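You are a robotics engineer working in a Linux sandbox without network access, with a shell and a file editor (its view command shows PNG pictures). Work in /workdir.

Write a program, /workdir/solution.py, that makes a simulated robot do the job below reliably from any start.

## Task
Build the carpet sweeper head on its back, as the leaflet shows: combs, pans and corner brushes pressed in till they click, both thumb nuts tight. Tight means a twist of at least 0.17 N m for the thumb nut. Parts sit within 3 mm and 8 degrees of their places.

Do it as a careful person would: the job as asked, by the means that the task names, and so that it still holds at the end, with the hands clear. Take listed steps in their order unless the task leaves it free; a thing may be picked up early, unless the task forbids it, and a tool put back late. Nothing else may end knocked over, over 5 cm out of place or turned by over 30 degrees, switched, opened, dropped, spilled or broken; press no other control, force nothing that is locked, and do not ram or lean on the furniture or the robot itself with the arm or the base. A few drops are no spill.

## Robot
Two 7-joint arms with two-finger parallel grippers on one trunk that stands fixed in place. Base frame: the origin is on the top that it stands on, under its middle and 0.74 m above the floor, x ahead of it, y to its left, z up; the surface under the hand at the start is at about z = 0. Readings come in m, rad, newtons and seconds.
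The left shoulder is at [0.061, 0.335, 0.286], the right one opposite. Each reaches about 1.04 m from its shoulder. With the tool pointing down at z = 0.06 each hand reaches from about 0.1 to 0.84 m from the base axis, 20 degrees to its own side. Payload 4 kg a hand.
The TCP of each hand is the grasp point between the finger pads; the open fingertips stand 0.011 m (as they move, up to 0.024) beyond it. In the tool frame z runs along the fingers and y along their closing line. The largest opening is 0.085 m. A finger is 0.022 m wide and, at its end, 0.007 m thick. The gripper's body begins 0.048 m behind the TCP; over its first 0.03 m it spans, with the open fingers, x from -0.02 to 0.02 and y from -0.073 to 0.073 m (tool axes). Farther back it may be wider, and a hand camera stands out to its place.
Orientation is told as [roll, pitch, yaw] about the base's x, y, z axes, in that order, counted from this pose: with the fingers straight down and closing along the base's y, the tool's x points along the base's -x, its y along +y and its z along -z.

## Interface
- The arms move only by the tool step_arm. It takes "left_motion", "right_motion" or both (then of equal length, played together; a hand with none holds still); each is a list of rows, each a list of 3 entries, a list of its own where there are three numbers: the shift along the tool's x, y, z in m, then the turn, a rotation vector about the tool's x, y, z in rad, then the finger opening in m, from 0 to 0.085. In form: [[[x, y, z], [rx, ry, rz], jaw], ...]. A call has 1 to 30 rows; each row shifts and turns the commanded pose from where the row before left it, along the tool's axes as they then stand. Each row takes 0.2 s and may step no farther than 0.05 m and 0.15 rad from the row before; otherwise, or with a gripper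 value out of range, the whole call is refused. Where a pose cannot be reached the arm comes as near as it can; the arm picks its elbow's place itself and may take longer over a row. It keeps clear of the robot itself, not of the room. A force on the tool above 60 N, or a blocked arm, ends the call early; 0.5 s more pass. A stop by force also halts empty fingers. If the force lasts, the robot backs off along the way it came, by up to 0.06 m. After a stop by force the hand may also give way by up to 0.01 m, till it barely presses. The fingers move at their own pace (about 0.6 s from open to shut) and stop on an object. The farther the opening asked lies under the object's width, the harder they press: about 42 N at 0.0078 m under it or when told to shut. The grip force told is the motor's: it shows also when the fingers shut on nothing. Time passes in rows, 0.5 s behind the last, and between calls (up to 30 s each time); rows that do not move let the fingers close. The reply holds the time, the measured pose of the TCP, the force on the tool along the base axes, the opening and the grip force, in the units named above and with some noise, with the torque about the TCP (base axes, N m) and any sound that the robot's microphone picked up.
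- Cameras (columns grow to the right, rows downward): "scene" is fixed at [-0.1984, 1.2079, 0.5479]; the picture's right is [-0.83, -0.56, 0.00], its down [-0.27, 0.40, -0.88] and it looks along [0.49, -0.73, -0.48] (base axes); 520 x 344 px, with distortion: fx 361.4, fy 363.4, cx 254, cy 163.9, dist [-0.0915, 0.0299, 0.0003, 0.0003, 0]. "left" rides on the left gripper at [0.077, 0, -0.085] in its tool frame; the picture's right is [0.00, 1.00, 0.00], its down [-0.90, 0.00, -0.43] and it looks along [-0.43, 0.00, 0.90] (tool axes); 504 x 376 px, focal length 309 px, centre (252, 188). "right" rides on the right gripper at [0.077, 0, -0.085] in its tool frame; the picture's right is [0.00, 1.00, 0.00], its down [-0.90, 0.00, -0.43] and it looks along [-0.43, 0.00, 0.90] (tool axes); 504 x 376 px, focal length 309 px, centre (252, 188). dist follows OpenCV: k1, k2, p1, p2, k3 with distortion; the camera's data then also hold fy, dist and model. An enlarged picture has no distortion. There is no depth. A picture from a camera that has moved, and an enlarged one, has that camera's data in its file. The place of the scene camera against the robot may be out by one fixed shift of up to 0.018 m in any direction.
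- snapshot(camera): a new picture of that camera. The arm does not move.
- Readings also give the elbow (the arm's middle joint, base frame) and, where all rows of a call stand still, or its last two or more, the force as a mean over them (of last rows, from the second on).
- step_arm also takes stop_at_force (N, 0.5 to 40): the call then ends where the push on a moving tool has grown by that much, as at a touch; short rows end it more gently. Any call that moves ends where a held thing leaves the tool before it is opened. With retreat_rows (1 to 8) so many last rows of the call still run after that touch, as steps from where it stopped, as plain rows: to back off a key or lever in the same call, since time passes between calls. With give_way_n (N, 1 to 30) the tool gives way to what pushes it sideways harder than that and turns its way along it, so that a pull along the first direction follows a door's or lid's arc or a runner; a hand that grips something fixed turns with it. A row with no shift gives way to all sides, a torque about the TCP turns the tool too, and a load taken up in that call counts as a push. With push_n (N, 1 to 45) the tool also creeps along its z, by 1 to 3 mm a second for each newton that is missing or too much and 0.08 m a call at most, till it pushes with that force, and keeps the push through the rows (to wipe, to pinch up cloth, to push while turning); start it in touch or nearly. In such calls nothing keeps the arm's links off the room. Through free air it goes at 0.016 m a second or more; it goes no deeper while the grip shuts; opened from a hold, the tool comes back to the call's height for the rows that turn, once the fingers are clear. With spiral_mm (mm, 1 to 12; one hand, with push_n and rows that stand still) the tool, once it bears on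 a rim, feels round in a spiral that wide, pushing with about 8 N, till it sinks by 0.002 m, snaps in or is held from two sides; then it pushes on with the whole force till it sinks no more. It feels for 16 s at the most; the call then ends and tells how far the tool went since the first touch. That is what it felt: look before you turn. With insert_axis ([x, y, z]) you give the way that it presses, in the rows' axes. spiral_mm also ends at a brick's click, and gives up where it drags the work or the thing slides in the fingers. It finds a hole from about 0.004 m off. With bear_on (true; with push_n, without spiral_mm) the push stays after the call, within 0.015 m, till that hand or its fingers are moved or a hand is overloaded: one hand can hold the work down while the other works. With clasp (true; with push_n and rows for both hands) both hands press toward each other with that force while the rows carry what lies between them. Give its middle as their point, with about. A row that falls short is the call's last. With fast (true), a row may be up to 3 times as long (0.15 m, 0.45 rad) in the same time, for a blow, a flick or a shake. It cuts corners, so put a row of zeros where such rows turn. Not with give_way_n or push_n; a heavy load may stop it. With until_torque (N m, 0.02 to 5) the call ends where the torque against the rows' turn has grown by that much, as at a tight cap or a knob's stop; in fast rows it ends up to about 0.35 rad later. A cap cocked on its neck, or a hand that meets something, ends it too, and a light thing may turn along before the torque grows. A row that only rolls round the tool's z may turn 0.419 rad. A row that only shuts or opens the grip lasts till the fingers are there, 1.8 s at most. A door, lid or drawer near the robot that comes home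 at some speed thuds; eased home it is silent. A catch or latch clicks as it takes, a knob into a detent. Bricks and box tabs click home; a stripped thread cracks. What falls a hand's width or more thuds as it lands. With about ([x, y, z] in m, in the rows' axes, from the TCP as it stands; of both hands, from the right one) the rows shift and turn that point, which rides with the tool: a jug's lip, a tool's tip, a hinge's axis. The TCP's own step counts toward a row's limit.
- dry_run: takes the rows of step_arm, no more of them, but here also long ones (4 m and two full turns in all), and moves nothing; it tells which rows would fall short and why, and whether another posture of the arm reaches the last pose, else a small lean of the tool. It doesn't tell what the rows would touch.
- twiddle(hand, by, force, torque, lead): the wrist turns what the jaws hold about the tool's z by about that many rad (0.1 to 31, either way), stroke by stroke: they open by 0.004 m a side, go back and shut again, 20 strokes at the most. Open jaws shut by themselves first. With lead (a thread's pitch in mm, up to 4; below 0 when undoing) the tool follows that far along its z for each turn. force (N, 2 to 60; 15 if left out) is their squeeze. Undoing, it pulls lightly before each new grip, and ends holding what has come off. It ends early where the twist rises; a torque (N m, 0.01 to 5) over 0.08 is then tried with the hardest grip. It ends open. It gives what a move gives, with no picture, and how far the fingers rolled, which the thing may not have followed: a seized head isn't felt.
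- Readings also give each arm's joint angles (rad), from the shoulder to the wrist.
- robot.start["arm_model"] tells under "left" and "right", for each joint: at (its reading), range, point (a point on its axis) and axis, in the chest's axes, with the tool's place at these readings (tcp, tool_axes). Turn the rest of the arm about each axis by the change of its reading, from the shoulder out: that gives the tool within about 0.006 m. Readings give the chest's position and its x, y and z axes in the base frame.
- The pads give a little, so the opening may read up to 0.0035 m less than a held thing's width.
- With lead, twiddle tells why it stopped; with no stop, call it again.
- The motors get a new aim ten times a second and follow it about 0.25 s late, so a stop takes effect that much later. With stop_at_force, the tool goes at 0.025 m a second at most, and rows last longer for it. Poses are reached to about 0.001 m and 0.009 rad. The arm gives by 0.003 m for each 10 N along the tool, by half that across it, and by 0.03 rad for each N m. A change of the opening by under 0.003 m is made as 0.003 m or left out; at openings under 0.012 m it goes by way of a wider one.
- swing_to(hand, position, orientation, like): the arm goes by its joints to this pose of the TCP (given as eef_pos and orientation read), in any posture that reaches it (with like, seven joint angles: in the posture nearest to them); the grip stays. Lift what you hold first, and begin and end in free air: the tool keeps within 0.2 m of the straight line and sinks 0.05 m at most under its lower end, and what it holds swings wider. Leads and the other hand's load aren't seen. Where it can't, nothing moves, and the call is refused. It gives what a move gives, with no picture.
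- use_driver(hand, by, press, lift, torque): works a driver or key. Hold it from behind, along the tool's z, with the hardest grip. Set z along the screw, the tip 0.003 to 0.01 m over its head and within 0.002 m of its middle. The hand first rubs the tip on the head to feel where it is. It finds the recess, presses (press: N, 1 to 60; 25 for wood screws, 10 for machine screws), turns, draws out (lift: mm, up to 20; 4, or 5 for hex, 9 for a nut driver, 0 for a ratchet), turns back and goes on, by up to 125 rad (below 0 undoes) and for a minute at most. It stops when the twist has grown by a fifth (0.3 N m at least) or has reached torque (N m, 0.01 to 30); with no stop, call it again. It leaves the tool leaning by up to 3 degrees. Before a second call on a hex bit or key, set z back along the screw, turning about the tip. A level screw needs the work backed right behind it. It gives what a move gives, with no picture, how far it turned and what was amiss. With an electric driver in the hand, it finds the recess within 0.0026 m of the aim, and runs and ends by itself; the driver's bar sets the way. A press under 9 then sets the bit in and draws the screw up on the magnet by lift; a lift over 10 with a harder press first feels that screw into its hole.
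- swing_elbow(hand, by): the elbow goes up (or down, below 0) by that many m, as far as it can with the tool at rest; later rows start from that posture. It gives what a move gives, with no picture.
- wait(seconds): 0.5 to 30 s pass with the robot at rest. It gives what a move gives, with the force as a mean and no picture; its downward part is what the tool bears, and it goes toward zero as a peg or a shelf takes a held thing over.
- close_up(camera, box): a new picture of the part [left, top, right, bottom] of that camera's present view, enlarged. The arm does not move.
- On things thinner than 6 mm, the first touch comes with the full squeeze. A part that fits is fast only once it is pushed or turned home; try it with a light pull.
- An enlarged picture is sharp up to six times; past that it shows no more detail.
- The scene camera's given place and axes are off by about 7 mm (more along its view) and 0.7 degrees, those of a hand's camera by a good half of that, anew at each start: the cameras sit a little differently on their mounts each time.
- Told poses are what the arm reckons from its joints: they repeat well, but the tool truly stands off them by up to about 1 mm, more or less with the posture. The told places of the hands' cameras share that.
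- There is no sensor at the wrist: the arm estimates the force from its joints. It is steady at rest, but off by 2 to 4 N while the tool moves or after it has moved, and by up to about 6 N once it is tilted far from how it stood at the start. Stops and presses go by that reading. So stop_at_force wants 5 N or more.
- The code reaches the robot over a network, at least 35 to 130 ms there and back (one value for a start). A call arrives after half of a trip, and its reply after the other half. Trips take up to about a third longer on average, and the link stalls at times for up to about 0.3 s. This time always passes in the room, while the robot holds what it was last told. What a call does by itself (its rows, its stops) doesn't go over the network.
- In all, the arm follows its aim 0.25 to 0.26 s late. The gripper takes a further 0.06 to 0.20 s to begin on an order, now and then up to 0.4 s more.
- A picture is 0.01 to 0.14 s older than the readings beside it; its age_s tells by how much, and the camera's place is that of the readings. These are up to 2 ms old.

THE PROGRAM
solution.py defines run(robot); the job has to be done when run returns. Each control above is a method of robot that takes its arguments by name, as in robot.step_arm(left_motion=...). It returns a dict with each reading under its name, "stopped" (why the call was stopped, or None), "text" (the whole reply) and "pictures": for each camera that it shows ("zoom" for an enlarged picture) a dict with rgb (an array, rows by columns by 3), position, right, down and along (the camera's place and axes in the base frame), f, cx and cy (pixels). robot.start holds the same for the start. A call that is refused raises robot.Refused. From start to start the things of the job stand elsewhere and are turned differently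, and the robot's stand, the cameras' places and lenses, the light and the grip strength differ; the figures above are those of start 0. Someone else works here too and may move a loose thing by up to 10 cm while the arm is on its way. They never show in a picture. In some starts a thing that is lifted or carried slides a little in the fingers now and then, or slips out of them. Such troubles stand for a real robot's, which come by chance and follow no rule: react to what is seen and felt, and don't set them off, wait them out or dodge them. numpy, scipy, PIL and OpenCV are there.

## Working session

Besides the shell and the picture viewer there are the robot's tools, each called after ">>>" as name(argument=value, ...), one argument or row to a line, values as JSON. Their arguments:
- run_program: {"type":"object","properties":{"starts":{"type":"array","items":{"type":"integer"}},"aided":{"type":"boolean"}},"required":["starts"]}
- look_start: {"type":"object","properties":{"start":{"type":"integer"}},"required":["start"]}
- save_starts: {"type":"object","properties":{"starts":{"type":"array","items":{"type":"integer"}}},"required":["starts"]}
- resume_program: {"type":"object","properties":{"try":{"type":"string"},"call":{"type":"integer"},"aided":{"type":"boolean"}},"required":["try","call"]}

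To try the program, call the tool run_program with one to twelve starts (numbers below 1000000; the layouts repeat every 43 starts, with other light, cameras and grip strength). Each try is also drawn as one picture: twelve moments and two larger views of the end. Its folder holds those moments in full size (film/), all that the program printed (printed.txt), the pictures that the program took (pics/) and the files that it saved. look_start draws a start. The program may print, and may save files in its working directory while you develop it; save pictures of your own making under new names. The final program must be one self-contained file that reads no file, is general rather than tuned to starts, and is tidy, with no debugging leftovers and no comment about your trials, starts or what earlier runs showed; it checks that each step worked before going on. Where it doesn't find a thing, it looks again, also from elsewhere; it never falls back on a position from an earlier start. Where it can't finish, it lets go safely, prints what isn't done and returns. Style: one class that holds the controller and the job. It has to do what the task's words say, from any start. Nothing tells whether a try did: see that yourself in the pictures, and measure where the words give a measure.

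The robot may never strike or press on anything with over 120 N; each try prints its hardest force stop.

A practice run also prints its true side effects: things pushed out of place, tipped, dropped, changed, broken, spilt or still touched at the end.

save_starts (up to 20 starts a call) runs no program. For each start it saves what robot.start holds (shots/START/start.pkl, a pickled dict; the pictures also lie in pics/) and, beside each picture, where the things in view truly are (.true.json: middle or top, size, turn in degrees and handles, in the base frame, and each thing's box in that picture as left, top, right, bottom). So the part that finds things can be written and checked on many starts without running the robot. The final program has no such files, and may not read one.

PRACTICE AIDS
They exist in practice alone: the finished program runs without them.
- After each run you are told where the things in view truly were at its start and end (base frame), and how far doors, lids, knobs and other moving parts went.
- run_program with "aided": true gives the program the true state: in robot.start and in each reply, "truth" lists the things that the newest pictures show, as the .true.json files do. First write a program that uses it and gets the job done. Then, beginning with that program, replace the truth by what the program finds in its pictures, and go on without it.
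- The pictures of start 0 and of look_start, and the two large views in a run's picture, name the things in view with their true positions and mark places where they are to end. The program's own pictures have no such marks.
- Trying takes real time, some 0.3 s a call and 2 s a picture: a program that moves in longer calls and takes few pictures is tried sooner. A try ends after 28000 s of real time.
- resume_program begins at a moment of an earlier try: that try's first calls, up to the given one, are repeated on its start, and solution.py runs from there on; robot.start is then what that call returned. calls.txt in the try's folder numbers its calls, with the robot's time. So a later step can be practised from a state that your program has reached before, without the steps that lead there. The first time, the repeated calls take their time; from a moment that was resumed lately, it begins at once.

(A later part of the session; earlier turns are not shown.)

```bash
cd /workdir && sed -n 1,520p src/6_builder.py
```

```text
class Trouble(Exception):
    """A step went wrong and may be tried again."""


class Refusal(Trouble):
    """The robot refused a call."""


class SweeperBuilder:
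    """Drives both arms, keeps track of the things on the table, and does the job."""

    def __init__(self, robot):
        self.robot, self.state, self.sounds = robot, robot.start, ""
        self.jaw = dict.fromkeys(HANDS, OPEN)
        self.mount = dict.fromkeys(HANDS, NOMINAL_MOUNT)
        self.held = dict.fromkeys(HANDS)
        self.things, self.overview, self.shunned = [new_thing("robot", np.eye(4))], [], []
        self.housing = self.home = None

    # ------------------------------------------------------------ moving

    def ask(self, control, **arguments):
        try:
            reply = getattr(self.robot, control)(**arguments)
        except self.robot.Refused as refusal:
            raise Refusal(f"{control} was refused: {refusal}") from None
        self.sounds += str(reply.get("heard", ""))
        return reply

    def call(self, control, **arguments):
        """Use a control that gives readings, and notice a part that has left the fingers. Gives why it stopped."""
        self.state = self.ask(control, **arguments)
        for hand, part in self.held.items():
            if part and self.jaw[hand] == 0 and self.opening(hand) < 0.4 * part.width:
                self.give_up_hold(hand, self.tool(hand) @ part.tool_part)
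                self.lose(part, f"slipped out of the {hand} hand")
        return self.state["stopped"] or ("out of reach" if "out of reach" in self.state["text"] else None)

    def tool(self, hand):
        turn = Rotation.from_euler("xyz", self.state[f"{hand}_orientation"]).as_rotvec()
        return pose(self.state[f"{hand}_eef_pos"], turn) @ READING_ZERO

    def opening(self, hand):
        return self.state[f"{hand}_opening"]

    def force(self, hand):
        return np.array(self.state.get(f"{hand}_mean force", self.state[f"{hand}_ft_force"]))

    def rows(self, hand, poses, pace=1.0):
        """Rows that lead the tool from where it stands through these poses."""
        rows, last = [], self.tool(hand)
        for goal in poses:
            step = inv(last) @ goal
            way, turn = step[:3, 3], turn_of(step)
            count = int(max(norm(way) / 0.049, norm(turn) / 0.147) / pace) + 1
            rows += [[(way @ pose(turn=turn * k / count)[:3, :3] / count).tolist(), (turn / count).tolist(), self.jaw[hand]]
                     for k in range(count)]
            last = goal
        return rows

    def move(self, hand, *poses, pace=1.0, rest=0, **options):
        """Go through the poses in straight lines, then rest some rows. Gives the reason if the move was stopped."""
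        rows = self.rows(hand, poses, pace) + [[[0, 0, 0], [0, 0, 0], self.jaw[hand]]] * rest
        for k in range(0, len(rows), 30):
            stopped = self.call("step_arm", **{f"{hand}_motion": rows[k:k + 30]}, **options)
            if stopped:
                return stopped
        return None

    def go(self, hand, *poses, **options):
        """A move through free air."""
        if self.move(hand, *poses, **options):
            raise Trouble(f"the {hand} hand was stopped on its way")

    def settle(self, hand, goal, across=0.0005, along=0.0015):
        """Correct the small rest of a move until the tool reads as standing that near the goal."""
        for gain in (1, 0.7, 0.7, 0.5, 0.5, 0.5):
            miss = inv(self.tool(hand)) @ goal
            if max(norm(miss[:2, 3]), 0.08 * norm(turn_of(miss))) < across and abs(miss[2, 3]) < along:
                return
            self.go(hand, self.tool(hand) @ pose(gain * miss[:3, 3], gain * turn_of(miss)), pace=0.3, rest=1)
        if norm((inv(goal) @ self.tool(hand))[:3, 3]) > 0.003:
            raise Trouble(f"the {hand} hand fell short")

    def feel(self, hand, goal, pace=0.1):
        """Move gently towards the goal. Tells whether the hand met something."""
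        return self.move(hand, goal, pace=pace, stop_at_force=8) is not None

    def bear(self, hand, push, unloaded):
        """Shift the arm's aim so that it bears straight down with that force; unloaded is its reading in the air."""
        self.move(hand, pose((self.force(hand) - unloaded - (0, 0, push)) * GIVE) @ self.tool(hand), rest=3)

    def touch_down(self, hand, depth):
        """Lower the held part until it bears lightly, by that depth at most. Gives the force read before."""
        self.move(hand, rest=3)
        unloaded = self.force(hand)
        if self.feel(hand, shift(z=-depth) @ self.tool(hand), pace=0.04):
            self.bear(hand, 3, unloaded)
        return unloaded

    def set_jaw(self, hand, opening):
        self.jaw[hand] = float(min(opening, OPEN))
        self.move(hand, rest=2)

    def back_off(self, hand, way=0.045, pace=0.25):
        """Draw the hand back along its fingers."""
        self.move(hand, reachable(hand, self.tool(hand) @ shift(z=-way), 0), pace=pace, rest=1)

    def swept(self, hand):
        """Points on the hand and on what it holds, in the tool's frame."""
        part = self.held[hand]
        shape = gripper(round((part.width if part else self.jaw[hand]) / MM))
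        return np.vstack([shape.fingers[::7], shape.links[::3], shape.body]
                         + ([apply(part.tool_part, SKINS[part.kind][::5])] if part else []))

    def aloft(self, hand, tool):
        """That tool pose, raised until the hand and its load are at carrying height."""
        return reachable(hand, shift(z=max(0, CARRY_HEIGHT - apply(tool, self.swept(hand))[:, 2].min())) @ tool)

    def room(self, hand, tool):
        """How far the hand and its load would be from the nearest thing."""
        return clearance(apply(tool, self.swept(hand)), self.placed()).min()

    def clear_path(self, hand, goal):
        """The shortest way to the goal, at carrying height or over it, that clears the things and suits the arm; or None."""
        start, unfit = self.aloft(hand, self.tool(hand)), []
        needed = min(0.015, self.room(hand, start) - 0.002, self.room(hand, goal) - 0.002)
        for detour in DETOURS:
            if len(unfit) < 6 and all(norm(np.subtract(detour, other)) > 0.09 for other in unfit):
                path = [start] + [self.aloft(hand, tool) for tool in route(hand, start, goal, *detour)][:-1]
                if all(self.room(hand, tool) > needed for tool in path[::3] + path[1::3] + path[2::3]):
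                    if self.in_reach(hand, path + [goal]):
                        return path + [goal]
                    unfit.append(detour)
        return None

    def travel(self, hand, goal):
        """Go to a pose through free air. If the arm has wound itself up, unfold it and begin again."""
        if not self.held[hand]:
            self.jaw[hand] = OPEN
        for wound in (False, True):
            if wound:
                self.unfold(hand)
            path = self.clear_path(hand, goal)
            if path and not self.move(hand, *path, rest=1):
                return
            if path and self.state["stopped"]:
                raise Trouble(f"the {hand} hand was stopped on its way")
        raise Trouble(f"the {hand} hand has no clear way")

    def in_reach(self, hand, path):
        some = path[:-1:1 + len(path) // 20] + path[-1:]
        return "fall short" not in self.ask("dry_run", **{f"{hand}_motion": self.rows(hand, some, pace=20)})["text"]

    def parked(self, hand):
        return gap(self.tool(hand), lookout(hand, BEARINGS[0])) < 0.03

    def park(self, hand):
        """Take a hand out of the other's way, high on its own side."""
        if not self.parked(hand):
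            self.travel(hand, lookout(hand, BEARINGS[0]))

    def unfold(self, hand):
        """Raise a hand and swing its arm from any posture to a lookout on its own side, elbow up."""
        self.move(hand, shift(-0.03, 0, max(0, 0.38 - self.tool(hand)[2, 3])) @ self.tool(hand))
        here = SIDE[hand] * to_polar(hand, self.tool(hand))[1]
        for bearing in sorted(BEARINGS, key=lambda bearing: abs(bearing - here - 0.8) if self.housing else -bearing):
            goal = lookout(hand, bearing)
            orientation = Rotation.from_matrix((goal @ inv(READING_ZERO))[:3, :3]).as_euler("xyz")
            with suppress(Refusal):
                return self.call("swing_to", hand=hand, position=goal[:3, 3].tolist(), orientation=orientation.tolist(),
                                 like=[-bearing, 0.1, 0, 1.6, 0, 1.0, 0])
        raise Trouble(f"the {hand} arm can't be unfolded")

    def withdraw(self):
        """After trouble, draw the empty hands back from whatever they touch, and lift a held part clear."""
        for hand in sorted(HANDS, key=lambda hand: self.held[hand] is not None):
            if self.held[hand]:
                self.go(hand, self.aloft(hand, self.tool(hand)), pace=0.25)
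            elif not self.parked(hand):
                if self.jaw[hand] == 0:
                    self.set_jaw(hand, max(NARROWEST, self.opening(hand) + 0.006))
                self.move(hand, reachable(hand, self.tool(hand) @ shift(z=-0.045), 0), pace=0.25, stop_at_force=20)

    # ------------------------------------------------------------ what is where

    def add(self, thing):
        self.things.append(thing)
        return thing

    def placed(self, but=None):
        """The things whose places are known."""
        return [thing for thing in self.things if thing is not but and not (thing.lost or thing.base and thing.base.lost)]

    def loose(self, kind):
        return [thing for thing in self.things if thing.kind == kind and not thing.seat]

    def vacant(self, seats):
        return [seat for seat in seats if not any(thing.seat is seat for thing in self.things)]

    def relocate(self, thing, frame):
        """Note a thing's new place; what it bears goes along."""
        for rider in self.things:
            if rider.base is thing:
                rider.frame = frame @ inv(thing.frame) @ rider.frame
        thing.frame = frame

    def lose(self, thing, how="is not in its place"):
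        thing.lost, thing.base, thing.seat = True, None, None
        thing.mistaken.append(thing.frame)
        raise Trouble(f"the {thing.kind} {how}")

    # ------------------------------------------------------------ seeing

    def look(self, hand):
        picture = self.ask("snapshot", camera=hand)["pictures"][hand]
        return make_view(picture, self.tool(hand), self.mount[hand], self.opening(hand))

    def look_from(self, hand, tool):
        self.park(OTHER[hand])
        self.travel(hand, tool)
        return self.look(hand)

    def look_at(self, point, distance, earlier=()):
        """A picture of a point from about that distance, and from another side than these views."""
        options = [(cost + 0.5 * self.parked(hand), hand, tool) for hand in HANDS
                   for cost, tool in vantages(hand, point, distance, self.placed(), earlier)]
        for _, hand, tool in sorted(options, key=lambda option: option[0]):
            if self.room(hand, tool) > 0.03:
                return self.look_from(hand, tool)
        raise Trouble("there is no place to look from")

    def blockers(self, view, thing):
        """What may hide a thing in a picture."""
        found = bulks(other for other in self.placed(thing) if gap(other.frame, thing.frame) < 0.25)
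        for hand, part in self.held.items():
            if part and part is not thing:
                found.append((BULKS[part.kind], self.tool(hand) @ part.tool_part))
            if not self.parked(hand) and gap(self.tool(hand), view.tool) > 0:
                found.append((gripper(round(self.opening(hand) / MM)).shape, self.tool(hand)))
        return found

    def calibrate(self, hand, views):
        """Find how the camera sits on the hand from where the open fingers show in its pictures."""
        fingers = Record(**vars(views[0]))
        fingers.image, fingers.camera = np.mean([view.image for view in views], axis=0), NOMINAL_MOUNT
        fingers.hand = OPEN_PADS, shift(z=-1)
        error, _ = align(OPEN_PADS, np.eye(4), [fingers], [0.004] * 3 + [0.007] * 3, NOMINAL_MOUNT)
        self.mount[hand] = inv(error) @ NOMINAL_MOUNT
        for view in views:
            view.camera = view.tool @ self.mount[hand]

    def survey(self):
        """Look over the whole table and find the kit. What isn't seen counts as lost, to be searched for."""
        self.things, self.overview = self.things[:1], []
        for hand in sorted(HANDS, key=lambda hand: -SIDE[hand] * self.tool(hand)[1, 3]):
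            self.unfold(hand)
            self.park(hand)
        for hand in HANDS:
            views = [self.look_from(hand, lookout(hand, bearing)) for bearing in BEARINGS]
            self.calibrate(hand, views)
            self.overview += views
        self.housing, = self.take_stock("housing", 1, shift(x=0.4), 1.2)
        if self.housing.lost:
            self.find_again(self.housing)
        self.home = self.housing.frame
        leaflet = self.add(new_thing("leaflet", find_leaflet(self.overview, self.home)))
        self.add(new_thing("wall", shift(x=leaflet.frame[0, 3])))
        for kind, count in STOCK.items():
            for thing in self.take_stock(kind, count, self.home, 0.5 if count == 1 else 0.75):
                for part, frame in contents(kind, thing.frame):
                    self.add(new_thing(part, frame, base=thing))
        spread = [thing.frame[1, 3] for thing in self.things if thing.kind in SHAPES]
        self.add(new_thing("fence", shift(y=max(spread) + 0.22)))
        self.add(new_thing("fence", shift(y=min(spread) - 0.22) @ spin(z=PI)))

    def take_stock(self, kind, count, near, within):
        found = sightings(kind, self.overview, TILTS[kind] if kind == "comb" else [0], self.placed(), near, within)
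        if kind == "rack":
            found.sort(key=lambda rack: -rack.quality - min(
                likeness(*wheel, self.overview) for wheel in contents(kind, rack.frame)))
        things = [new_thing(kind, sighting.frame) for sighting in found[:count]]
        things += [new_thing(kind, near, lost=True) for _ in range(count - len(things))]
        return [self.add(thing) for thing in things]

    def sweep(self, point):
        """Pictures for a search: one round that point, then of the whole table from the nearest lookouts on."""
        yield self.look_at(point, 0.42)
        posts = [(hand, lookout(hand, bearing, radius)) for radius in (0.43, 0.66) for hand in HANDS for bearing in BEARINGS]
        for hand, tool in sorted(posts, key=lambda post: gap(post[1] @ NOMINAL_MOUNT, pose(point))):
            with suppress(Trouble):
                if self.room(hand, tool) > 0.02:
                    yield self.look_from(hand, tool)

    def find_again(self, thing):
        """Search for a lost thing, asking less of a match the longer it takes."""
        def merit(sighting):
            misses = sum(gap(sighting.frame, frame) < 0.01 for frame in thing.mistaken)
            return sighting.quality - 0.3 * gap(sighting.frame, thing.frame) - 0.07 * misses

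        kind, found, examined = thing.kind, [], []
        for count, view in enumerate(self.sweep(thing.frame[:3, 3])):
            if kind in BASES:
                for sighting in sightings(kind, [view], [0], self.placed(), thing.frame, 1.0):
                    found.append(new_thing(kind, min(sighting.frame @ HALF_TURNS, key=lambda at: norm(turn_of(inv(at) @ thing.frame)))))
                    found[-1].quality = sighting.quality
            else:
                fresh = [stray for stray in strays(kind, view, self.placed())
                         if merit(stray) > 0.3 and all(gap(stray.frame, frame) > 0.025 for frame in examined)]
                for stray in sorted(fresh, key=merit, reverse=True)[:2]:
                    if max(map(merit, found), default=0) < 0.6:
                        examined.append(stray.frame)
                        found.append(self.examine(kind, stray.frame[:3, 3]))
            best = max(found, key=merit, default=None)
            if best and merit(best) > 0.52 - 0.015 * count:
                thing.lost, thing.base, thing.seat, thing.propped = False, best.base, best.seat, best.propped
                return self.relocate(thing, best.frame)
        raise Trouble(f"the {kind} was not found")

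    def examine(self, kind, point):
        """Look closely at a point from three sides, and tell how a part of that kind would lie there."""
        views, niches = [], []
        for _ in range(3):
            views.append(self.look_at(point, 0.25, views))
        for base in self.placed():
            if base.kind in BASES and clearance(point[None], [base], table=False)[0] < 0.05:
                view = max(views, key=lambda view: shown_share(view, apply(base.frame, SHAPES[base.kind].filling)))
                frame, share = measure(base.kind, base.frame, view, 1, self.blockers(view, base))
                self.relocate(base, frame if share > 0.5 else base.frame)
                niches += [new_thing(kind, frame, base) for part, frame in contents(base.kind, base.frame) if part == kind]
        for seat in self.vacant([seat for step in LEAFLET for seat in step if seat.kind == kind]):
            place = self.housing.frame @ seat.place
            if kind in LAID_IN:
                niches.append(new_thing(kind, place, self.housing, seat))
            elif kind == "nut":
                niches += [new_thing(kind, place @ shift(z=z), self.housing) for z in (0.001, 0.003, 0.005)]
            else:
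                niches.append(new_thing(kind, place @ shift(z=0.003), propped=True))
        return identify(kind, views, point, self.placed(), niches)

    def track(self, view, thing):
        """Measure anew a thing that rests on the table, on a base that has just been measured, or anyhow."""
        blockers = self.blockers(view, thing)
        if thing.base:
            frame, quality = fit_edges(thing.kind, thing.frame, [view], ON_BASE, blockers, thing.frame)
        elif thing.propped:
            frame, quality = fit_edges(thing.kind, thing.frame, [view], np.multiply(PROPPED, (1, 1, 0.15, 0.6, 0.6, 0.6)), blockers)
        else:
            rest = levelled(thing.kind, thing.frame)
            frame, quality = measure(thing.kind, rest, view, 1, blockers)
            wider, better = measure(thing.kind, rest, view, 4, blockers)
            if better > quality + 0.05:
                frame, quality = wider, better
        if quality < (0.3 if thing.kind == "brush" or thing.propped else 0.5):
            self.lose(thing)
        self.relocate(thing, frame if thing.base or thing.propped else levelled(thing.kind, frame))
        thing.mistaken = []

    def check_hold(self, hand, view):
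        """See by its tracing whether the held part has slid in the fingers, and note where it now lies."""
        part = self.held[hand]
        expected, about = view.tool @ part.tool_part, plumb(view.tool)
        frame, share = align(part.tracing, expected, [view], SLID, about)
        if share < 0.7:
            askew, better = align(part.tracing, expected, [view], ASKEW, about)
            if better > share + 0.08:
                frame, share = askew, better
        if share < 0.35:
            part.regrip = True
            raise Trouble(f"the {part.kind} is not seen as it was gripped")
        part.tool_part = inv(view.tool) @ frame

    # ------------------------------------------------------------ handling parts

    def plan(self, part, seat):
        """How to take a part: so that it can go straight to its seat, or else in the easiest way."""
        kind, others, place = part.kind, self.placed(part), self.housing.frame @ seat.place
        plans = [best_grip(kind, [part.frame, place], others, self.shunned, ways=SEATING[kind])]
        for hand in HANDS if plans[0].cost > 8 else ():
            plans.append(best_grip(kind, [part.frame], others, self.shunned, [hand]))
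            plans[-1].cost += 8 + min(5, best_grip(kind, [place], others, self.shunned, [OTHER[hand]], SEATING[kind]).cost)
        return min(plans, key=lambda plan: plan.cost)

    def fetch(self, seats):
        """Pick up the part that is easiest to bring to one of these seats."""
        parts = self.loose(seats[0].kind)
        for part in parts:
            if part.base is self.housing:
                return self.finish_nut(part, seats)
        parts = [part for part in parts if part.propped] or parts
        plans = [[self.plan(part, seat) for seat in seats] for part in parts]
        costs = np.array([[min(plan.cost, 99) for plan in row] for row in plans])
        i, j = min(zip(*linear_sum_assignment(costs)), key=lambda pair: costs[pair])
        if plans[i][j].cost == np.inf:
            self.lose(parts[i], "is out of reach")
        hand, parts[i].goal = plans[i][j].hand, seats[j]
        self.take(parts[i], plans[i][j])
        self.go(hand, shift(z=0.03) @ self.tool(hand), pace=0.2)

    def take(self, part, plan):
        """Come in on a resting part, looking at it twice on the way, and grip it."""
        hand, grip = plan.hand, plan.grip
        part_tool = inv(part.frame) @ plan.frames[0] @ grip.tool

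        def locate(view):
            for thing in filter(None, (part.base, part)):
                self.track(view, thing)
            return part.frame @ part_tool

        self.shunned.append((hand, part.frame @ part_tool))
        tool = locate(self.look_from(hand, reachable(hand, part.frame @ part_tool @ shift(z=-0.115))))
        if (crowding(tool, grip.width, grip.slack, self.placed(part), LEEWAY) == np.inf
                or not self.in_reach(hand, [tool @ shift(z=-0.04), tool])):
            raise Trouble(f"the {part.kind} can't be gripped that way")
        self.stand_off(hand, grip, tool)
        tool = locate(self.look(hand))
        tumbled = part.kind not in ("wheel", "roller") and (part.propped or part.frame[2, 2] < 0.9)
        self.grip(hand, part, grip, tool)
        part.regrip = tumbled or grip.cost >= 2
        self.shunned.pop()

    def stand_off(self, hand, grip, tool):
        self.jaw[hand] = max(NARROWEST, grip.width + 2 * grip.slack)
        self.go(hand, tool @ shift(z=-0.04), pace=0.6, rest=2)

    def shut(self, hand, grip, kind):
        self.set_jaw(hand, 0)
        if abs(self.opening(hand) - grip.width) > min(0.004, 0.6 * grip.width):
            raise Trouble(f"the fingers did not shut on the {kind}")

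    def grip(self, hand, part, grip, tool):
        """Move in from the stand-off, shut the fingers on the part and measure how it lies between them."""
        self.settle(hand, tool @ shift(z=-0.04), 0.0008, 0.003)
        if self.feel(hand, tool):
            raise Trouble(f"the fingers met something at the {part.kind}")
        self.settle(hand, tool)
        self.shut(hand, grip, part.kind)
        view = self.look(hand)
        miss = inv(view.tool) @ tool
        expected = view.tool @ pose(miss[:3, 3] * (1, 0, 1), turn_of(miss) * (0, 1, 0)) @ inv(tool) @ part.frame
        blockers = self.blockers(view, part)
        frame, share = fit_edges(part.kind, expected, [view], TUMBLED if part.propped else GRIPPED, blockers, plumb(view.tool))
        if share < 0.25:
            raise Trouble(f"the {part.kind} is not seen between the fingers")
        self.things, self.held[hand] = [thing for thing in self.things if thing is not part], part
        part.tool_part, part.width, part.slack = inv(view.tool) @ frame, grip.width, grip.slack
        part.tracing, part.base = trace(BULKS[part.kind], frame, view, blockers), None
        part.regrip = part.propped = False

    def present_grip(self, hand):
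        part = self.held[hand]
        return Record(tool=inv(part.tool_part), width=part.width, slack=part.slack)

    def give_up_hold(self, hand, frame):
        part, self.held[hand] = self.held[hand], None
        self.relocate(self.add(part), frame)

    def release(self, hand, grip):
        """Open the fingers a little and draw them back."""
        self.set_jaw(hand, max(NARROWEST, grip.width + 2 * grip.slack))
        self.back_off(hand)

    def let_go(self, hand, frame):
        """Leave the held part, which rests at that pose."""
        grip = self.present_grip(hand)
        self.give_up_hold(hand, frame)
        self.release(hand, grip)

    def deliver(self, hand):
        """Take the held part to its seat or, if this grip can't, a stage nearer."""
        part, grip, things = self.held[hand], self.present_grip(hand), self.placed()
        place = self.housing.frame @ part.goal.place
        self.park(OTHER[hand])
        if not part.regrip:
            if part.kind == "nut":
                frame, sweep = screwing_arc(hand, place, grip, things)
            else:
                frame, sweep = best_hold(hand, part.kind, place, grip, things, self.shunned, LEEWAY)[1], 0
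            if frame is not None:
                return self.insert(hand, frame, sweep)
        spot = find_relay(hand, part.kind, grip, resting(part.kind), place, things, self.overview)
        meeting = self.plan_meeting(hand, place) if spot is None else None
        if meeting:
            return self.hand_over(hand, meeting)
        for rest in TIPPED_RESTS.get(part.kind, ()) if spot is None else ():
            spot = find_relay(hand, part.kind, grip, rest, place, things, self.overview)
            if spot is not None:
                self.shunned.append((hand, spot @ grip.tool))
                break
        if spot is None:
            part.regrip = False
            raise Trouble(f"there is no way to bring the {part.kind} to its seat")
        return self.set_down(hand, spot)

    def set_down(self, hand, frame):
        part = self.held[hand]
        goal = frame @ inv(part.tool_part)
        self.travel(hand, self.aloft(hand, goal))
        if not self.feel(hand, shift(z=0.01) @ goal):
            self.settle(hand, shift(z=0.01) @ goal, 0.001, 0.003)
            self.touch_down(hand, 0.014)
        self.let_go(hand, laid_flat(part.kind, frame))

    def plan_meeting(self, giver, place):
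        """Where the other hand can take the held part in the air, by a grip that can seat it or stand it upright."""
        kind, given = self.held[giver].kind, self.present_grip(giver)
        ranked = sorted(SEATING[kind], key=lambda grip: grip.cost + min(
            best_hold(OTHER[giver], kind, place, grip, self.placed())[0], 23 + 3 * grip.tool[2, 2]))
        return next(filter(None, (find_meeting(giver, given, kind, grip, self.placed(), self.shunned) for grip in ranked[:12])), None)

    def hand_over(self, giver, meeting):
        taker, part, given, grip = OTHER[giver], self.held[giver], self.present_grip(giver), meeting.grip
        self.shunned.append((taker, meeting.taker))
        self.travel(giver, meeting.giver)
        self.travel(taker, meeting.taker @ shift(z=-0.11))
        view = self.look(taker)
        part.frame = self.tool(giver) @ part.tool_part
        part.frame, share = fit_edges(part.kind, part.frame, [view], PASSED, self.blockers(view, part), self.tool(giver))
        if share < 0.45:
            raise Trouble(f"the {taker} hand does not see the {part.kind}")
```

```bash
cd /workdir && sed -n 520,760p src/6_builder.py
```

```text
            raise Trouble(f"the {taker} hand does not see the {part.kind}")
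        tool = part.frame @ given.tool @ inv(meeting.giver) @ meeting.taker
        self.stand_off(taker, grip, tool)
        self.grip(taker, part, grip, tool)
        self.held[giver] = None
        self.shunned.pop()
        self.release(giver, given)
        self.back_off(giver, 0.06, pace=1)

    def drag(self, plan):
        """Slide the housing over the table, and look where it has come to stand."""
        hand, housing = plan.hand, self.housing
        self.take(housing, plan)
        try:
            self.go(hand, plan.goal @ inv(upright(housing.frame)) @ self.tool(hand), pace=0.05, rest=2, stop_at_force=25)
        finally:
            if self.held[hand]:
                self.let_go(hand, upright(self.tool(hand) @ housing.tool_part))
        self.track(self.look_at(housing.frame[:3, 3], 0.4), housing)

    def make_room(self, seats):
        """Drag the housing a little if that brings these seats within better reach. Tells whether it did."""
        plan = find_room(self.housing, self.home, seats, self.placed(self.housing), self.shunned)
        if plan:
            self.drag(plan)
        return plan is not None

    def bring_home(self):
        """Drag the housing back if the work has taken it far from where it stood."""
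        if self.housing.lost:
            self.find_again(self.housing)
        for _ in range(3):
            miss = inv(self.home) @ self.housing.frame
            if norm(miss[:2, 3]) < 0.035 and norm(turn_of(miss)) < 0.35:
                return
            plans = (drag_plan(self.housing, self.home @ pose(rest * miss[:3, 3], rest * turn_of(miss)),
                               self.placed(self.housing), self.shunned) for rest in (0, 0.3, 0.6))
            plan = next(filter(None, plans), None)
            if plan:
                self.drag(plan)
        raise Trouble("the housing is not back in its place")

    # ------------------------------------------------------------ seating parts

    def overlook(self, hand, tool):
        """A free pose a little over that one from which the camera sees the most of the housing."""
        points = apply(self.housing.frame, SHAPES["housing"].points[::8])
        poses = [shift(x, y, z) @ tool for x, y, z in product((0, -0.04, 0.04), (0, -0.04, 0.04), (0.07, 0.04))]
        poses.sort(key=lambda over: gap(over, tool) + 0.01 * strain(hand, over) - in_sight(over, points))
        return next((over for over in poses if strain(hand, over) < np.inf and self.room(hand, over) > 0.012), tool)

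    def take_aim(self, hand, entry):
        """Find the housing from above, come down to the entry pose, and measure part and housing in one picture."""
        self.travel(hand, self.overlook(hand, self.aloft(hand, entry())))
        view = self.look(hand)
        self.check_hold(hand, view)
        self.track(view, self.housing)
        self.go(hand, self.aloft(hand, entry()), entry(), pace=0.4, rest=1)
        self.settle(hand, entry(), 0.001, 0.003)
        view = self.look(hand)
        self.check_hold(hand, view)
        frame, share = fit_edges("housing", self.housing.frame, [view], STAYED, self.blockers(view, self.housing))
        if share < 0.35:
            raise Trouble("the housing is not where it just was")
        self.relocate(self.housing, frame)

    def insert(self, hand, frame, sweep):
        """Put the held part into its seat, where it is to have that pose. If it catches, try a little to each side."""
        part, place = self.held[hand], inv(self.housing.frame) @ frame
        entry = ENTRIES[part.kind][0]

        def goal(height=0.0):
            return self.housing.frame @ shift(z=height) @ place @ inv(part.tool_part)

        self.shunned.append((hand, goal()))
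        self.sounds = ""
        for probe in PROBES:
            self.take_aim(hand, lambda: goal(entry))
            if crowding(goal(), part.width, part.slack, self.placed(), LEEWAY) == np.inf:
                raise Trouble(f"the {part.kind} has slid too far in the fingers")
            if not self.in_reach(hand, [goal()]):
                raise Trouble(f"the {hand} hand does not reach the seat of the {part.kind}")
            if self.lower(hand, pose(plumb(goal())[:3, :2] @ probe) @ goal()):
                break
        else:
            part.regrip = True
            raise Trouble(f"the {part.kind} does not go into its seat")
        self.shunned.pop()
        if part.kind == "nut":
            return self.tighten(hand, sweep)
        part.base, part.seat = self.housing, part.goal
        self.let_go(hand, self.housing.frame @ part.seat.place)
        if part.kind in LAID_IN:
            self.confirm(hand, part)

    def lower(self, hand, seated):
        """Lower the held part towards the tool pose at which it is seated. Tells whether it went in."""
        kind = self.held[hand].kind

        def height():
            return self.tool(hand)[2, 3] - seated[2, 3]

        for k, stage in enumerate(ENTRIES[kind]):
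            if k and self.feel(hand, shift(z=stage) @ seated):
                return False
            self.settle(hand, shift(z=stage) @ seated)
        unloaded = self.touch_down(hand, height() + 0.005)
        if kind in LAID_IN:
            return abs(height()) < 0.0023
        if kind == "nut":
            if height() < 0.0115:
                self.move(hand, rest=2, push_n=5, spiral_mm=3)
                self.bear(hand, 1, unloaded)
            return height() < 0.0078
        return (height() < 0.0065 and self.press(hand, unloaded)) or self.clicked()

    def clicked(self):
        return "snap" in self.sounds or "click" in self.sounds

    def press(self, hand, unloaded):
        """Press harder and harder until the part clicks home. Tells whether it did."""
        for push in PUSHES:
            clicked = self.clicked()
            self.bear(hand, push, unloaded)
            if clicked:
                break
        self.bear(hand, 2, unloaded)
        return self.clicked()

    def stroke(self, hand, angle, pace):
        """Turn the gripped nut, short of the wrist's stop and under a push that keeps the housing from turning along.

        Gives how far it went, and whether the torque ended it.
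        """
        start, unloaded = self.tool(hand), self.force(hand)
        angle = max(0.5, min(angle, WRIST_STOP - SIDE[hand] * self.state[f"{hand}_joint angles"][6]))
        self.bear(hand, 15, unloaded)
        stopped = self.move(hand, self.tool(hand) @ spin(z=angle), pace=pace, push_n=15, until_torque=TIGHT)
        self.bear(hand, 0, unloaded)
        return turn_of(inv(start) @ self.tool(hand))[2], "torque" in (stopped or "")

    def tighten(self, hand, sweep):
        """Run the held nut down its stud until it bears the torque thrice in a row. The fingertips keep off the guard."""
        nut, grip, ready = self.held[hand], self.present_grip(hand), self.tool(hand)
        ready[:3, 3] = *(ready @ nut.tool_part)[:2, 3], nut.goal.place[2, 3] + fingertip(grip.width) + 0.005
        self.relocate(self.housing, shift(*(ready - self.housing.frame @ nut.goal.place)[:2, 3]) @ self.housing.frame)
        self.give_up_hold(hand, self.housing.frame @ nut.goal.place)
        nut.lost = True
        turned, stops = self.stroke(hand, sweep, 0.6)
        while turned < WHOLE_THREAD and stops < 3:
            self.set_jaw(hand, grip.width + 2 * grip.slack)
            self.go(hand, ready, rest=1)
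            self.settle(hand, ready, 0.001, 0.001)
            self.shut(hand, grip, "nut")
            angle, resisted = self.stroke(hand, 0.9, 0.25) if stops else self.stroke(hand, sweep, 0.6)
            turned, stops = turned + angle, stops + 1 if resisted else 0
        self.release(hand, grip)
        if stops < 3:
            nut.lost, nut.propped, nut.frame = False, True, nut.frame @ FLIPS["nut"][1]
            raise Trouble("the nut spins freely, as it does when upside down")
        nut.lost, nut.base, nut.seat = False, self.housing, nut.goal
        self.confirm(hand, nut)

    def finish_nut(self, nut, seats):
        """Tighten a nut that sits on its stud already."""
        nut.goal, others = min(seats, key=lambda seat: gap(self.housing.frame @ seat.place, nut.frame)), self.placed(nut)
        plan = best_grip("nut", [nut.frame], others, self.shunned, ways=SEATING["nut"])
        frame, sweep = screwing_arc(plan.hand, nut.frame, plan.grip, others) if plan.cost < np.inf else (None, 0)
        if frame is None:
            self.lose(nut, "is out of reach")
        self.take(nut, Record(hand=plan.hand, grip=plan.grip, frames=[frame]))
        self.tighten(plan.hand, sweep)

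    def confirm(self, hand, part):
        """Look whether a part that gives no click lies in its seat."""
        self.jaw[hand] = OPEN
        self.back_off(hand, 0.06, pace=1)
        view = self.look(hand)
        self.track(view, self.housing)
        frame, share = fit_edges(part.kind, part.frame, [view], ON_BASE, self.blockers(view, part), part.frame)
        miss = inv(part.frame) @ frame
        if share < 0.3 or norm(miss[:3, 3]) > 0.003 or norm(turn_of(miss)) > 0.12:
            self.lose(part, "does not lie in its seat")

    # ------------------------------------------------------------ the job

    def fill_a_seat(self, step):
        """Work on until one more seat of this step is filled."""
        seats = self.vacant(step)
        for _ in range(12):
            if len(self.vacant(step)) < max(len(seats), 1) or not seats:
                return
            needed = [self.housing] + [part.base or part for part in self.loose(seats[0].kind)]
            lost = [thing for thing in needed if thing.lost]
            holding = [hand for hand in HANDS if self.held[hand]]
            if lost:
                self.find_again(lost[0])
            elif holding:
                self.deliver(holding[0])
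            elif any(part.propped for part in self.loose(seats[0].kind)) or not self.make_room(seats):
                self.fetch(seats)
        raise Trouble(f"the {seats[0].kind} gets no nearer to its seat")

    def put_down(self, hand):
        """Put down what a hand may still hold."""
        if self.held[hand]:
            self.feel(hand, shift(z=-self.tool(hand)[2, 3]) @ self.tool(hand))
            self.let_go(hand, self.tool(hand) @ self.held[hand].tool_part)

    def persist(self, tries, action, *arguments):
        """Do something, and after each trouble withdraw and begin again. Tells whether it got done."""
        for count in range(tries):
            try:
                if count:
                    self.withdraw()
                action(*arguments)
                return True
            except Trouble as trouble:
                print(f"Trouble: {trouble}.")
        return False

    def run(self):
        going = self.persist(3, self.survey)
        for step in LEAFLET:
            while going and self.vacant(step):
                going = self.persist(10, self.fill_a_seat, step)
        for hand in HANDS:
            self.persist(5, self.put_down, hand)
        if self.home is not None:
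            self.persist(3, self.bring_home)
        for hand in HANDS:
            self.persist(5, self.park, hand)
        undone = [f"{len(self.vacant(step))} x {step[0].kind}" for step in LEAFLET if self.vacant(step)]
        print(f"Not done: {', '.join(undone)}." if undone else "The sweeper head is built.")


def run(robot):
    SweeperBuilder(robot).run()
```

```bash
cd /workdir && cat src/1_geom.py src/2_models.py
```

```text
"""Build a carpet sweeper head with two arms, in the order of its leaflet.

Every thing is modelled by boxes and cylinders. It is found by its colour and measured by
fitting the model's edges to a hand camera's picture. A held part and its seat are measured
in the same picture, so that the errors of camera and arm drop out. Lengths are in metres,
those of the models in millimetres; a pose is a 4 x 4 matrix.
"""
from contextlib import suppress
from functools import lru_cache
from itertools import product
from types import SimpleNamespace as Record

import cv2
import numpy as np
from numpy.linalg import inv, norm
from scipy.optimize import linear_sum_assignment
from scipy.spatial import cKDTree
from scipy.spatial.transform import Rotation

MM = 0.001
PI = np.pi
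BOTH = (-1, 1)
HANDS = ("left", "right")
OTHER = {"left": "right", "right": "left"}
SIDE = {"left": 1, "right": -1}


# ---------------------------------------------------------------- poses

def pose(position=(0, 0, 0), turn=(0, 0, 0)):
    result = np.eye(4)
    result[:3, :3] = cv2.Rodrigues(np.array(turn, float))[0]
    result[:3, 3] = position
    return result


def shift(x=0.0, y=0.0, z=0.0):
    return pose((x, y, z))


def spin(x=0.0, y=0.0, z=0.0):
    return pose(turn=(x, y, z))


def apply(frame, points):
    return np.asarray(points) @ frame[:3, :3].T + frame[:3, 3]


def turn_of(frame):
    return Rotation.from_matrix(frame[:3, :3]).as_rotvec()


def wrap(angle):
    return (angle + PI) % (2 * PI) - PI


def gap(a, b):
    """Distance between two poses as seen from above."""
    return norm(a[:2, 3] - b[:2, 3])


def upright(frame):
    """The pose at that place and heading that stands flat on the table."""
    return pose((*frame[:2, 3], 0), (0, 0, np.arctan2(frame[1, 0], frame[0, 0])))


def plumb(tool):
    """The tool's frame, turned about the closing line so that its z points as nearly down as it can."""
    return tool @ spin(y=np.arctan2(-tool[2, 0], -tool[2, 2]))


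DOWN = spin(x=PI)
READING_ZERO = spin(y=PI)
NOMINAL_MOUNT = shift(0.0768, 0, -0.0846) @ spin(y=-0.445) @ spin(z=PI / 2)


# ---------------------------------------------------------------- solids

def box(x0, x1, y0, y1, z0, z1, round_about=-1):
    return [min(x0, x1), min(y0, y1), min(z0, z1), max(x0, x1), max(y0, y1), max(z0, z1), round_about]


def post(x, y, radius, z0, z1):
    return box(x - radius, x + radius, y - radius, y + radius, z0, z1, 2)


def axle(radius, x0, x1):
    return box(x0, x1, -radius, radius, -radius, radius, 0)


def solid(blocks):
    """The union of boxes and cylinders."""
    blocks = np.array(blocks, float)
    low, high, axis = blocks[:, :3] * MM, blocks[:, 3:6] * MM, blocks[:, 6].astype(int)
    return Record(middle=(low + high) / 2, half=(high - low) / 2, axis=axis, low=low.min(0), high=high.max(0),
                  radial=(axis[:, None] >= 0) & (np.arange(3) != axis[:, None]),
                  radius=norm(np.maximum(-low.min(0), high.max(0))))


def distance(shape, points):
    """Signed distance from each point to the solid."""
    offset = np.abs(points[:, None] - shape.middle)
    beyond = offset - shape.half
    is_round = shape.axis >= 0
    if is_round.any():
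        radial = shape.radial[is_round]
        rim = norm(offset[:, is_round] * radial, axis=2) - (shape.half[is_round] * radial).max(1)
        end = (beyond[:, is_round] * ~radial).sum(2)
        beyond[:, is_round] = np.stack([rim, end, np.full_like(rim, -1)], 2)
    return (norm(np.maximum(beyond, 0), axis=2) + np.minimum(beyond.max(2), 0)).min(1)


def passages(shape, points, ends, grow):
    """Where the line from each point (0) to its end (1) enters and leaves each block; NaN where it misses."""
    half = np.maximum(shape.half + grow, 0.1 * MM)
    start = (points[:, None] - shape.middle) / half
    way = (ends - points)[:, None] / half + 1e-9
    a = (way * way * shape.radial).sum(2) + 1e-12
    b = (start * way * shape.radial).sum(2)
    square = b * b - a * ((start * start * shape.radial).sum(2) - 1)
    root = np.sqrt(np.maximum(square, 0))
    enter = np.maximum((-start / way - 1 / np.abs(way)).max(2), (-b - root) / a)
    leave = np.minimum((-start / way + 1 / np.abs(way)).min(2), (-b + root) / a)
    return np.where((square > 0) & (leave > enter), (enter, leave), np.nan)


def crosses(shape, points, eye, grow=-0.05 * MM, behind=False):
    """Whether the solid lies between each point and the eye (or, with behind, anywhere on that line)."""
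    enter, leave = passages(shape, points, eye, grow)
    return (np.isfinite(enter) if behind else (leave > 0) & (enter < 1)).any(1)


def spaced(length, step):
    """Evenly spread values within -1..1, about a step apart on that length."""
    count = max(1, round(length / step))
    return (2 * np.arange(count) + 1) / count - 1


def modelled(blocks, step, holes=(), tinted=None, edgeless=()):
    """A solid with samples of its convex edges, and of the inside of its first (tinted) blocks."""
    shape, unit, rows = solid([*blocks, *edgeless]), np.eye(3), []
    shape.step, shape.edged = step * MM, len(blocks)
    for middle, half, axis in zip(shape.middle[:len(blocks)], shape.half, shape.axis):
        for k in range(3) if axis < 0 else [axis]:
            along, a, b = unit[k], unit[(k + 1) % 3], unit[(k + 2) % 3]
            if axis < 0:
                rows += [(middle + half * (t * along + i * a + j * b), along, a, b)
                         for t in spaced(2 * half[k], shape.step) for i in BOTH for j in BOTH]
                continue
            for angle in PI * spaced(max(2 * PI * half @ a, 10 * shape.step), shape.step):
                out = np.cos(angle) * a + np.sin(angle) * b
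                rows += [(middle + half * (out + i * along), np.cross(along, out), out, along) for i in BOTH]
    points, tangents, a, b = np.array(rows).transpose(1, 0, 2)
    filled = sum(distance(shape, points + 0.15 * MM * (i * a + j * b)) < 0 for i in BOTH for j in BOTH)
    shape.points, shape.tangents = points[filled == 1], tangents[filled == 1]
    for radius, z in holes:
        angle = PI * spaced(24, 1)
        out = np.c_[np.cos(angle), np.sin(angle), 0 * angle]
        shape.points = np.r_[shape.points, (radius * out + [0, 0, z]) * MM]
        shape.tangents = np.r_[shape.tangents, np.cross([0, 0, 1], out)]
    cloud = np.random.default_rng(0).uniform(shape.low, shape.high, (3000, 3))
    shape.filling = cloud[distance(solid([*blocks[:tinted], *edgeless]), cloud) < -0.6 * MM][:80]
    return shape


def edges_seen(shape, eye):
    """Points and tangents of the edges and cylinder flanks that show from the eye."""
    points, tangents = [shape.points], [shape.tangents]
    for middle, half, axis, radial in zip(shape.middle[:shape.edged], shape.half, shape.axis, shape.radial):
        towards, radius = (eye - middle) * radial, (half * radial).max()
        if axis < 0 or norm(towards) < 1.2 * radius:
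            continue
        along, cosine = np.eye(3)[axis], radius / norm(towards)
        line = middle + cosine ** 2 * towards + np.outer(spaced(2 * half[axis], shape.step), half * along)
        aside = cosine * np.sqrt(1 - cosine ** 2) * np.cross(along, towards)
        points += [line + aside, line - aside]
        tangents += [np.tile(along, (2 * len(line), 1))]
    points, tangents = np.vstack(points), np.vstack(tangents)
    shown = ~crosses(shape, points, eye)
    return points[shown], tangents[shown]


def skin(shape, step):
    """Points on the surface of a solid, for clearance checks."""
    found = []
    for middle, half, radial in zip(shape.middle, shape.half, shape.radial):
        grid = np.stack(np.meshgrid(*[np.linspace(-1, 1, 2 + int(2 * h / step)) for h in half]), -1).reshape(-1, 3)
        grid = grid[np.abs(grid).max(1) == 1]
        grid /= np.where(radial, np.maximum(1, norm(grid * radial, axis=1))[:, None], 1)
        found.append(middle + half * grid)
    return np.vstack(found)


# ---------------------------------------------------------------- the kit

def housing_shape():
    blocks = [box(-118, 118, -98, 98, 0, 4)] + [post(s * 135, t * 80, 14.85, 0, 44) for s in BOTH for t in BOTH]
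    for s in BOTH:
        blocks += [box(-118, 118, s * 94.85, s * 98, 0, 43.9), box(s * 114.8, s * 118, -98, 98, 0, 43.9),
                   box(-88, 88, s * 37.5, s * 39.5, 1, 8.8), box(-88, 88, s * 54.5, s * 56.5, 1, 8.8),
                   box(s * 86, s * 90.5, -96, 96, 1, 37), box(s * 109.85, s * 116, -96, 96, 1, 37),
                   post(s * 100.2, 0, 7, 1, 44), post(s * 100.2, 0, 3, 1, 59.5),
                   box(-114, 114, s * 97, s * 100.7, 17, 26.2),
                   box(s * 86, s * 90.5, -18.6, 18.6, 1, 44), box(s * 109.85, s * 116, -48.1, 48.1, 1, 44)]
        for t in BOTH:
            blocks += [box(s * 86, s * 90.5, t * 26.4, t * 48.1, 1, 44), box(s * 86, s * 90.5, t * 55.9, t * 96, 1, 44),
                       box(s * 109.85, s * 116, t * 55.9, t * 96, 1, 44), box(s * 116, s * 130, t * 69, t * 91, 0, 40),
                       post(s * 135, t * 80, 2.3, 1, 53.3)]
    return modelled(blocks, 3, tinted=1)


def rack_shape():
    blocks = [box(-95, 95, -25, 25, 0, 4.5)]
    for x in RACK_SLOTS:
        for s in BOTH:
            blocks += [box(x + s * 10.1, x + s * 15.2, y0, y1, 1, top)
                       for y0, y1, top in ((-12, 12, 27), (-12, -4, 34), (4, 12, 34))]
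    return modelled(blocks, 3, tinted=1)


def cradle_shape():
    blocks = [box(-92, 92, -54.6, 54.6, 0, 4.5)]
    for s in BOTH:
        blocks += [box(s * 86, s * 92, y0, y1, 1, top)
                   for y0, y1, top in ((-54.6, 54.6, 25), (-54.6, -40, 32), (-32, 32, 32), (40, 54.6, 32))]
    return modelled(blocks, 3)


RACK_SLOTS = (-78, -26, 26, 78)
SHAPES = {
    "housing": housing_shape(),
    "rack": rack_shape(),
    "cradle": cradle_shape(),
    "comb": modelled([box(-84.9, 84.9, -6.95, 6.95, 0.2, 3.8), box(-70, 70, -1.5, 1.5, 1, 37.7)], 2),
    "pan": modelled([box(-83.1, 83.1, -15.05, 15.05, 0, 1), box(-3, 3, -14.95, 14.95, 1, 39.95)]
                    + [box(-83.5, 83.5, s * 15.95, s * 18.5, 31.8, 32.4) for s in BOTH]
                    + [box(s * 83.55, s * 85.5, -16, 16, 31.8, 32.4) for s in BOTH], 2.5,
                    edgeless=[block for s in BOTH for x, y, z in ((83.1, 15.05, 0.5), (84.3, 16.8, 16)) for block in (
                        box(-x, x, s * (y - 2), s * y, z, z + 16), box(s * (x - 2), s * x, -y, y, z, z + 16))]),
    "wheel": modelled([axle(23.2, -4.5, 4.5), axle(21.7, -6, 6), axle(16.5, -6.25, 6.25), axle(4.5, -9, 9),
                       axle(3, -13.2, 13.2)], 1.5, tinted=2),
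    "roller": modelled([axle(20.5, -64.5, -16.4), axle(20.5, 16.4, 64.5), axle(8.6, -78.2, 78.2),
                        axle(4.9, -85.1, 85.1), axle(3, -89.2, 89.2)], 2, tinted=2),
    "guard": modelled([box(-14.45, 14.45, -27.4, 27.4, 0.2, 7.8)]
                      + [box(s * 9.75, s * 14.45, -82.85, 82.85, 0.2, 7.8) for s in BOTH]
                      + [box(-14.45, 14.45, s * 76.7, s * 82.85, 0.2, 7.8) for s in BOTH], 2,
                      holes=((3.55, 7.9), (3.55, 0.1))),
    "nut": modelled([post(0, 0, 12.4, 0, 10.5)], 1, holes=((3.2, 10.5), (3.2, 0))),
    "brush": modelled([post(0, 0, 13.9, 0.3, 9.8)], 1, edgeless=[post(0, 0, 12.5, 1, 19)]),
}
BULKS = dict(SHAPES, brush=modelled([post(0, 0, 13.9, 0, 19)], 1),
             leaflet=solid([box(-93 + 8.7 * k, 97, -210, 210, 0, 13.3 * (k + 1)) for k in range(20)]),
             wall=solid([box(115, 400, -1500, 1500, 0, 1000)]),
             fence=solid([box(-1000, 1000, 0, 1000, 0, 330)]),
             robot=solid([post(0, 0, 50, 0, 55), post(0, 0, 25, 0, 120), box(-100, 78, -28, 28, 105, 135),
                          post(-60, 0, 42, 105, 145), box(-60, 15, -18, 18, 120, 300), box(-260, -30, -18, 18, 250, 900),
                          post(60, 330, 47, 0, 340), post(60, -330, 47, 0, 340)]))
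SKINS = {kind: skin(BULKS[kind], 0.005) for kind in SHAPES}


def fingertip(opening):
    """How far the fingertips stand beyond the TCP; they move on an arc."""
    return np.sqrt(0.0575 ** 2 - (opening / 2 - 0.0057) ** 2) - 0.0332


@lru_cache(maxsize=None)
def gripper(opening_mm):
    """The hand at that opening: what hides things from its camera, and its surface in three degrees of detail."""
    y, tip = opening_mm / 2, fingertip(opening_mm * MM) / MM
    fingers, links = [], []
    for s in BOTH:
        fingers += [box(-11, 11, s * y, s * (y + 7.5), tip - 37.5, tip),
                    box(-7, 7, s * (y + 7), s * (y + 12), tip - 37.5, tip - 6)]
        links += [box(-14, 14, s * y, s * (y + 18), tip - 52, tip - 36),
                  box(-20, 20, s * y, s * (y + 32), tip - 62, tip - 43),
                  box(-20, 20, 0, s * (y / 2 + 52), -100, tip - 60)]
    body = [post(0, 0, 47, -330, -85), box(35, 104, -16, 16, -118, -76), box(-62, -35, -18, 18, -110, -66),
            box(30, 88, -46, 46, -165, -125)]
    return Record(shape=solid(fingers + links), fingers=skin(solid(fingers), 0.005),
                  links=skin(solid(links), 0.014), body=skin(solid(body), 0.03))


OPEN_PADS = modelled([block for s in BOTH for block in (
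    box(-10.95, 11, s * 42.85, s * 49.55, -26.8, 7.8), box(0, 11.2, s * 44.27, s * 49.55, -25.8, 6.8),
    box(-8.5, 8.5, s * 42.85, s * 49.55, 0, 10.8))], 1.2)
```

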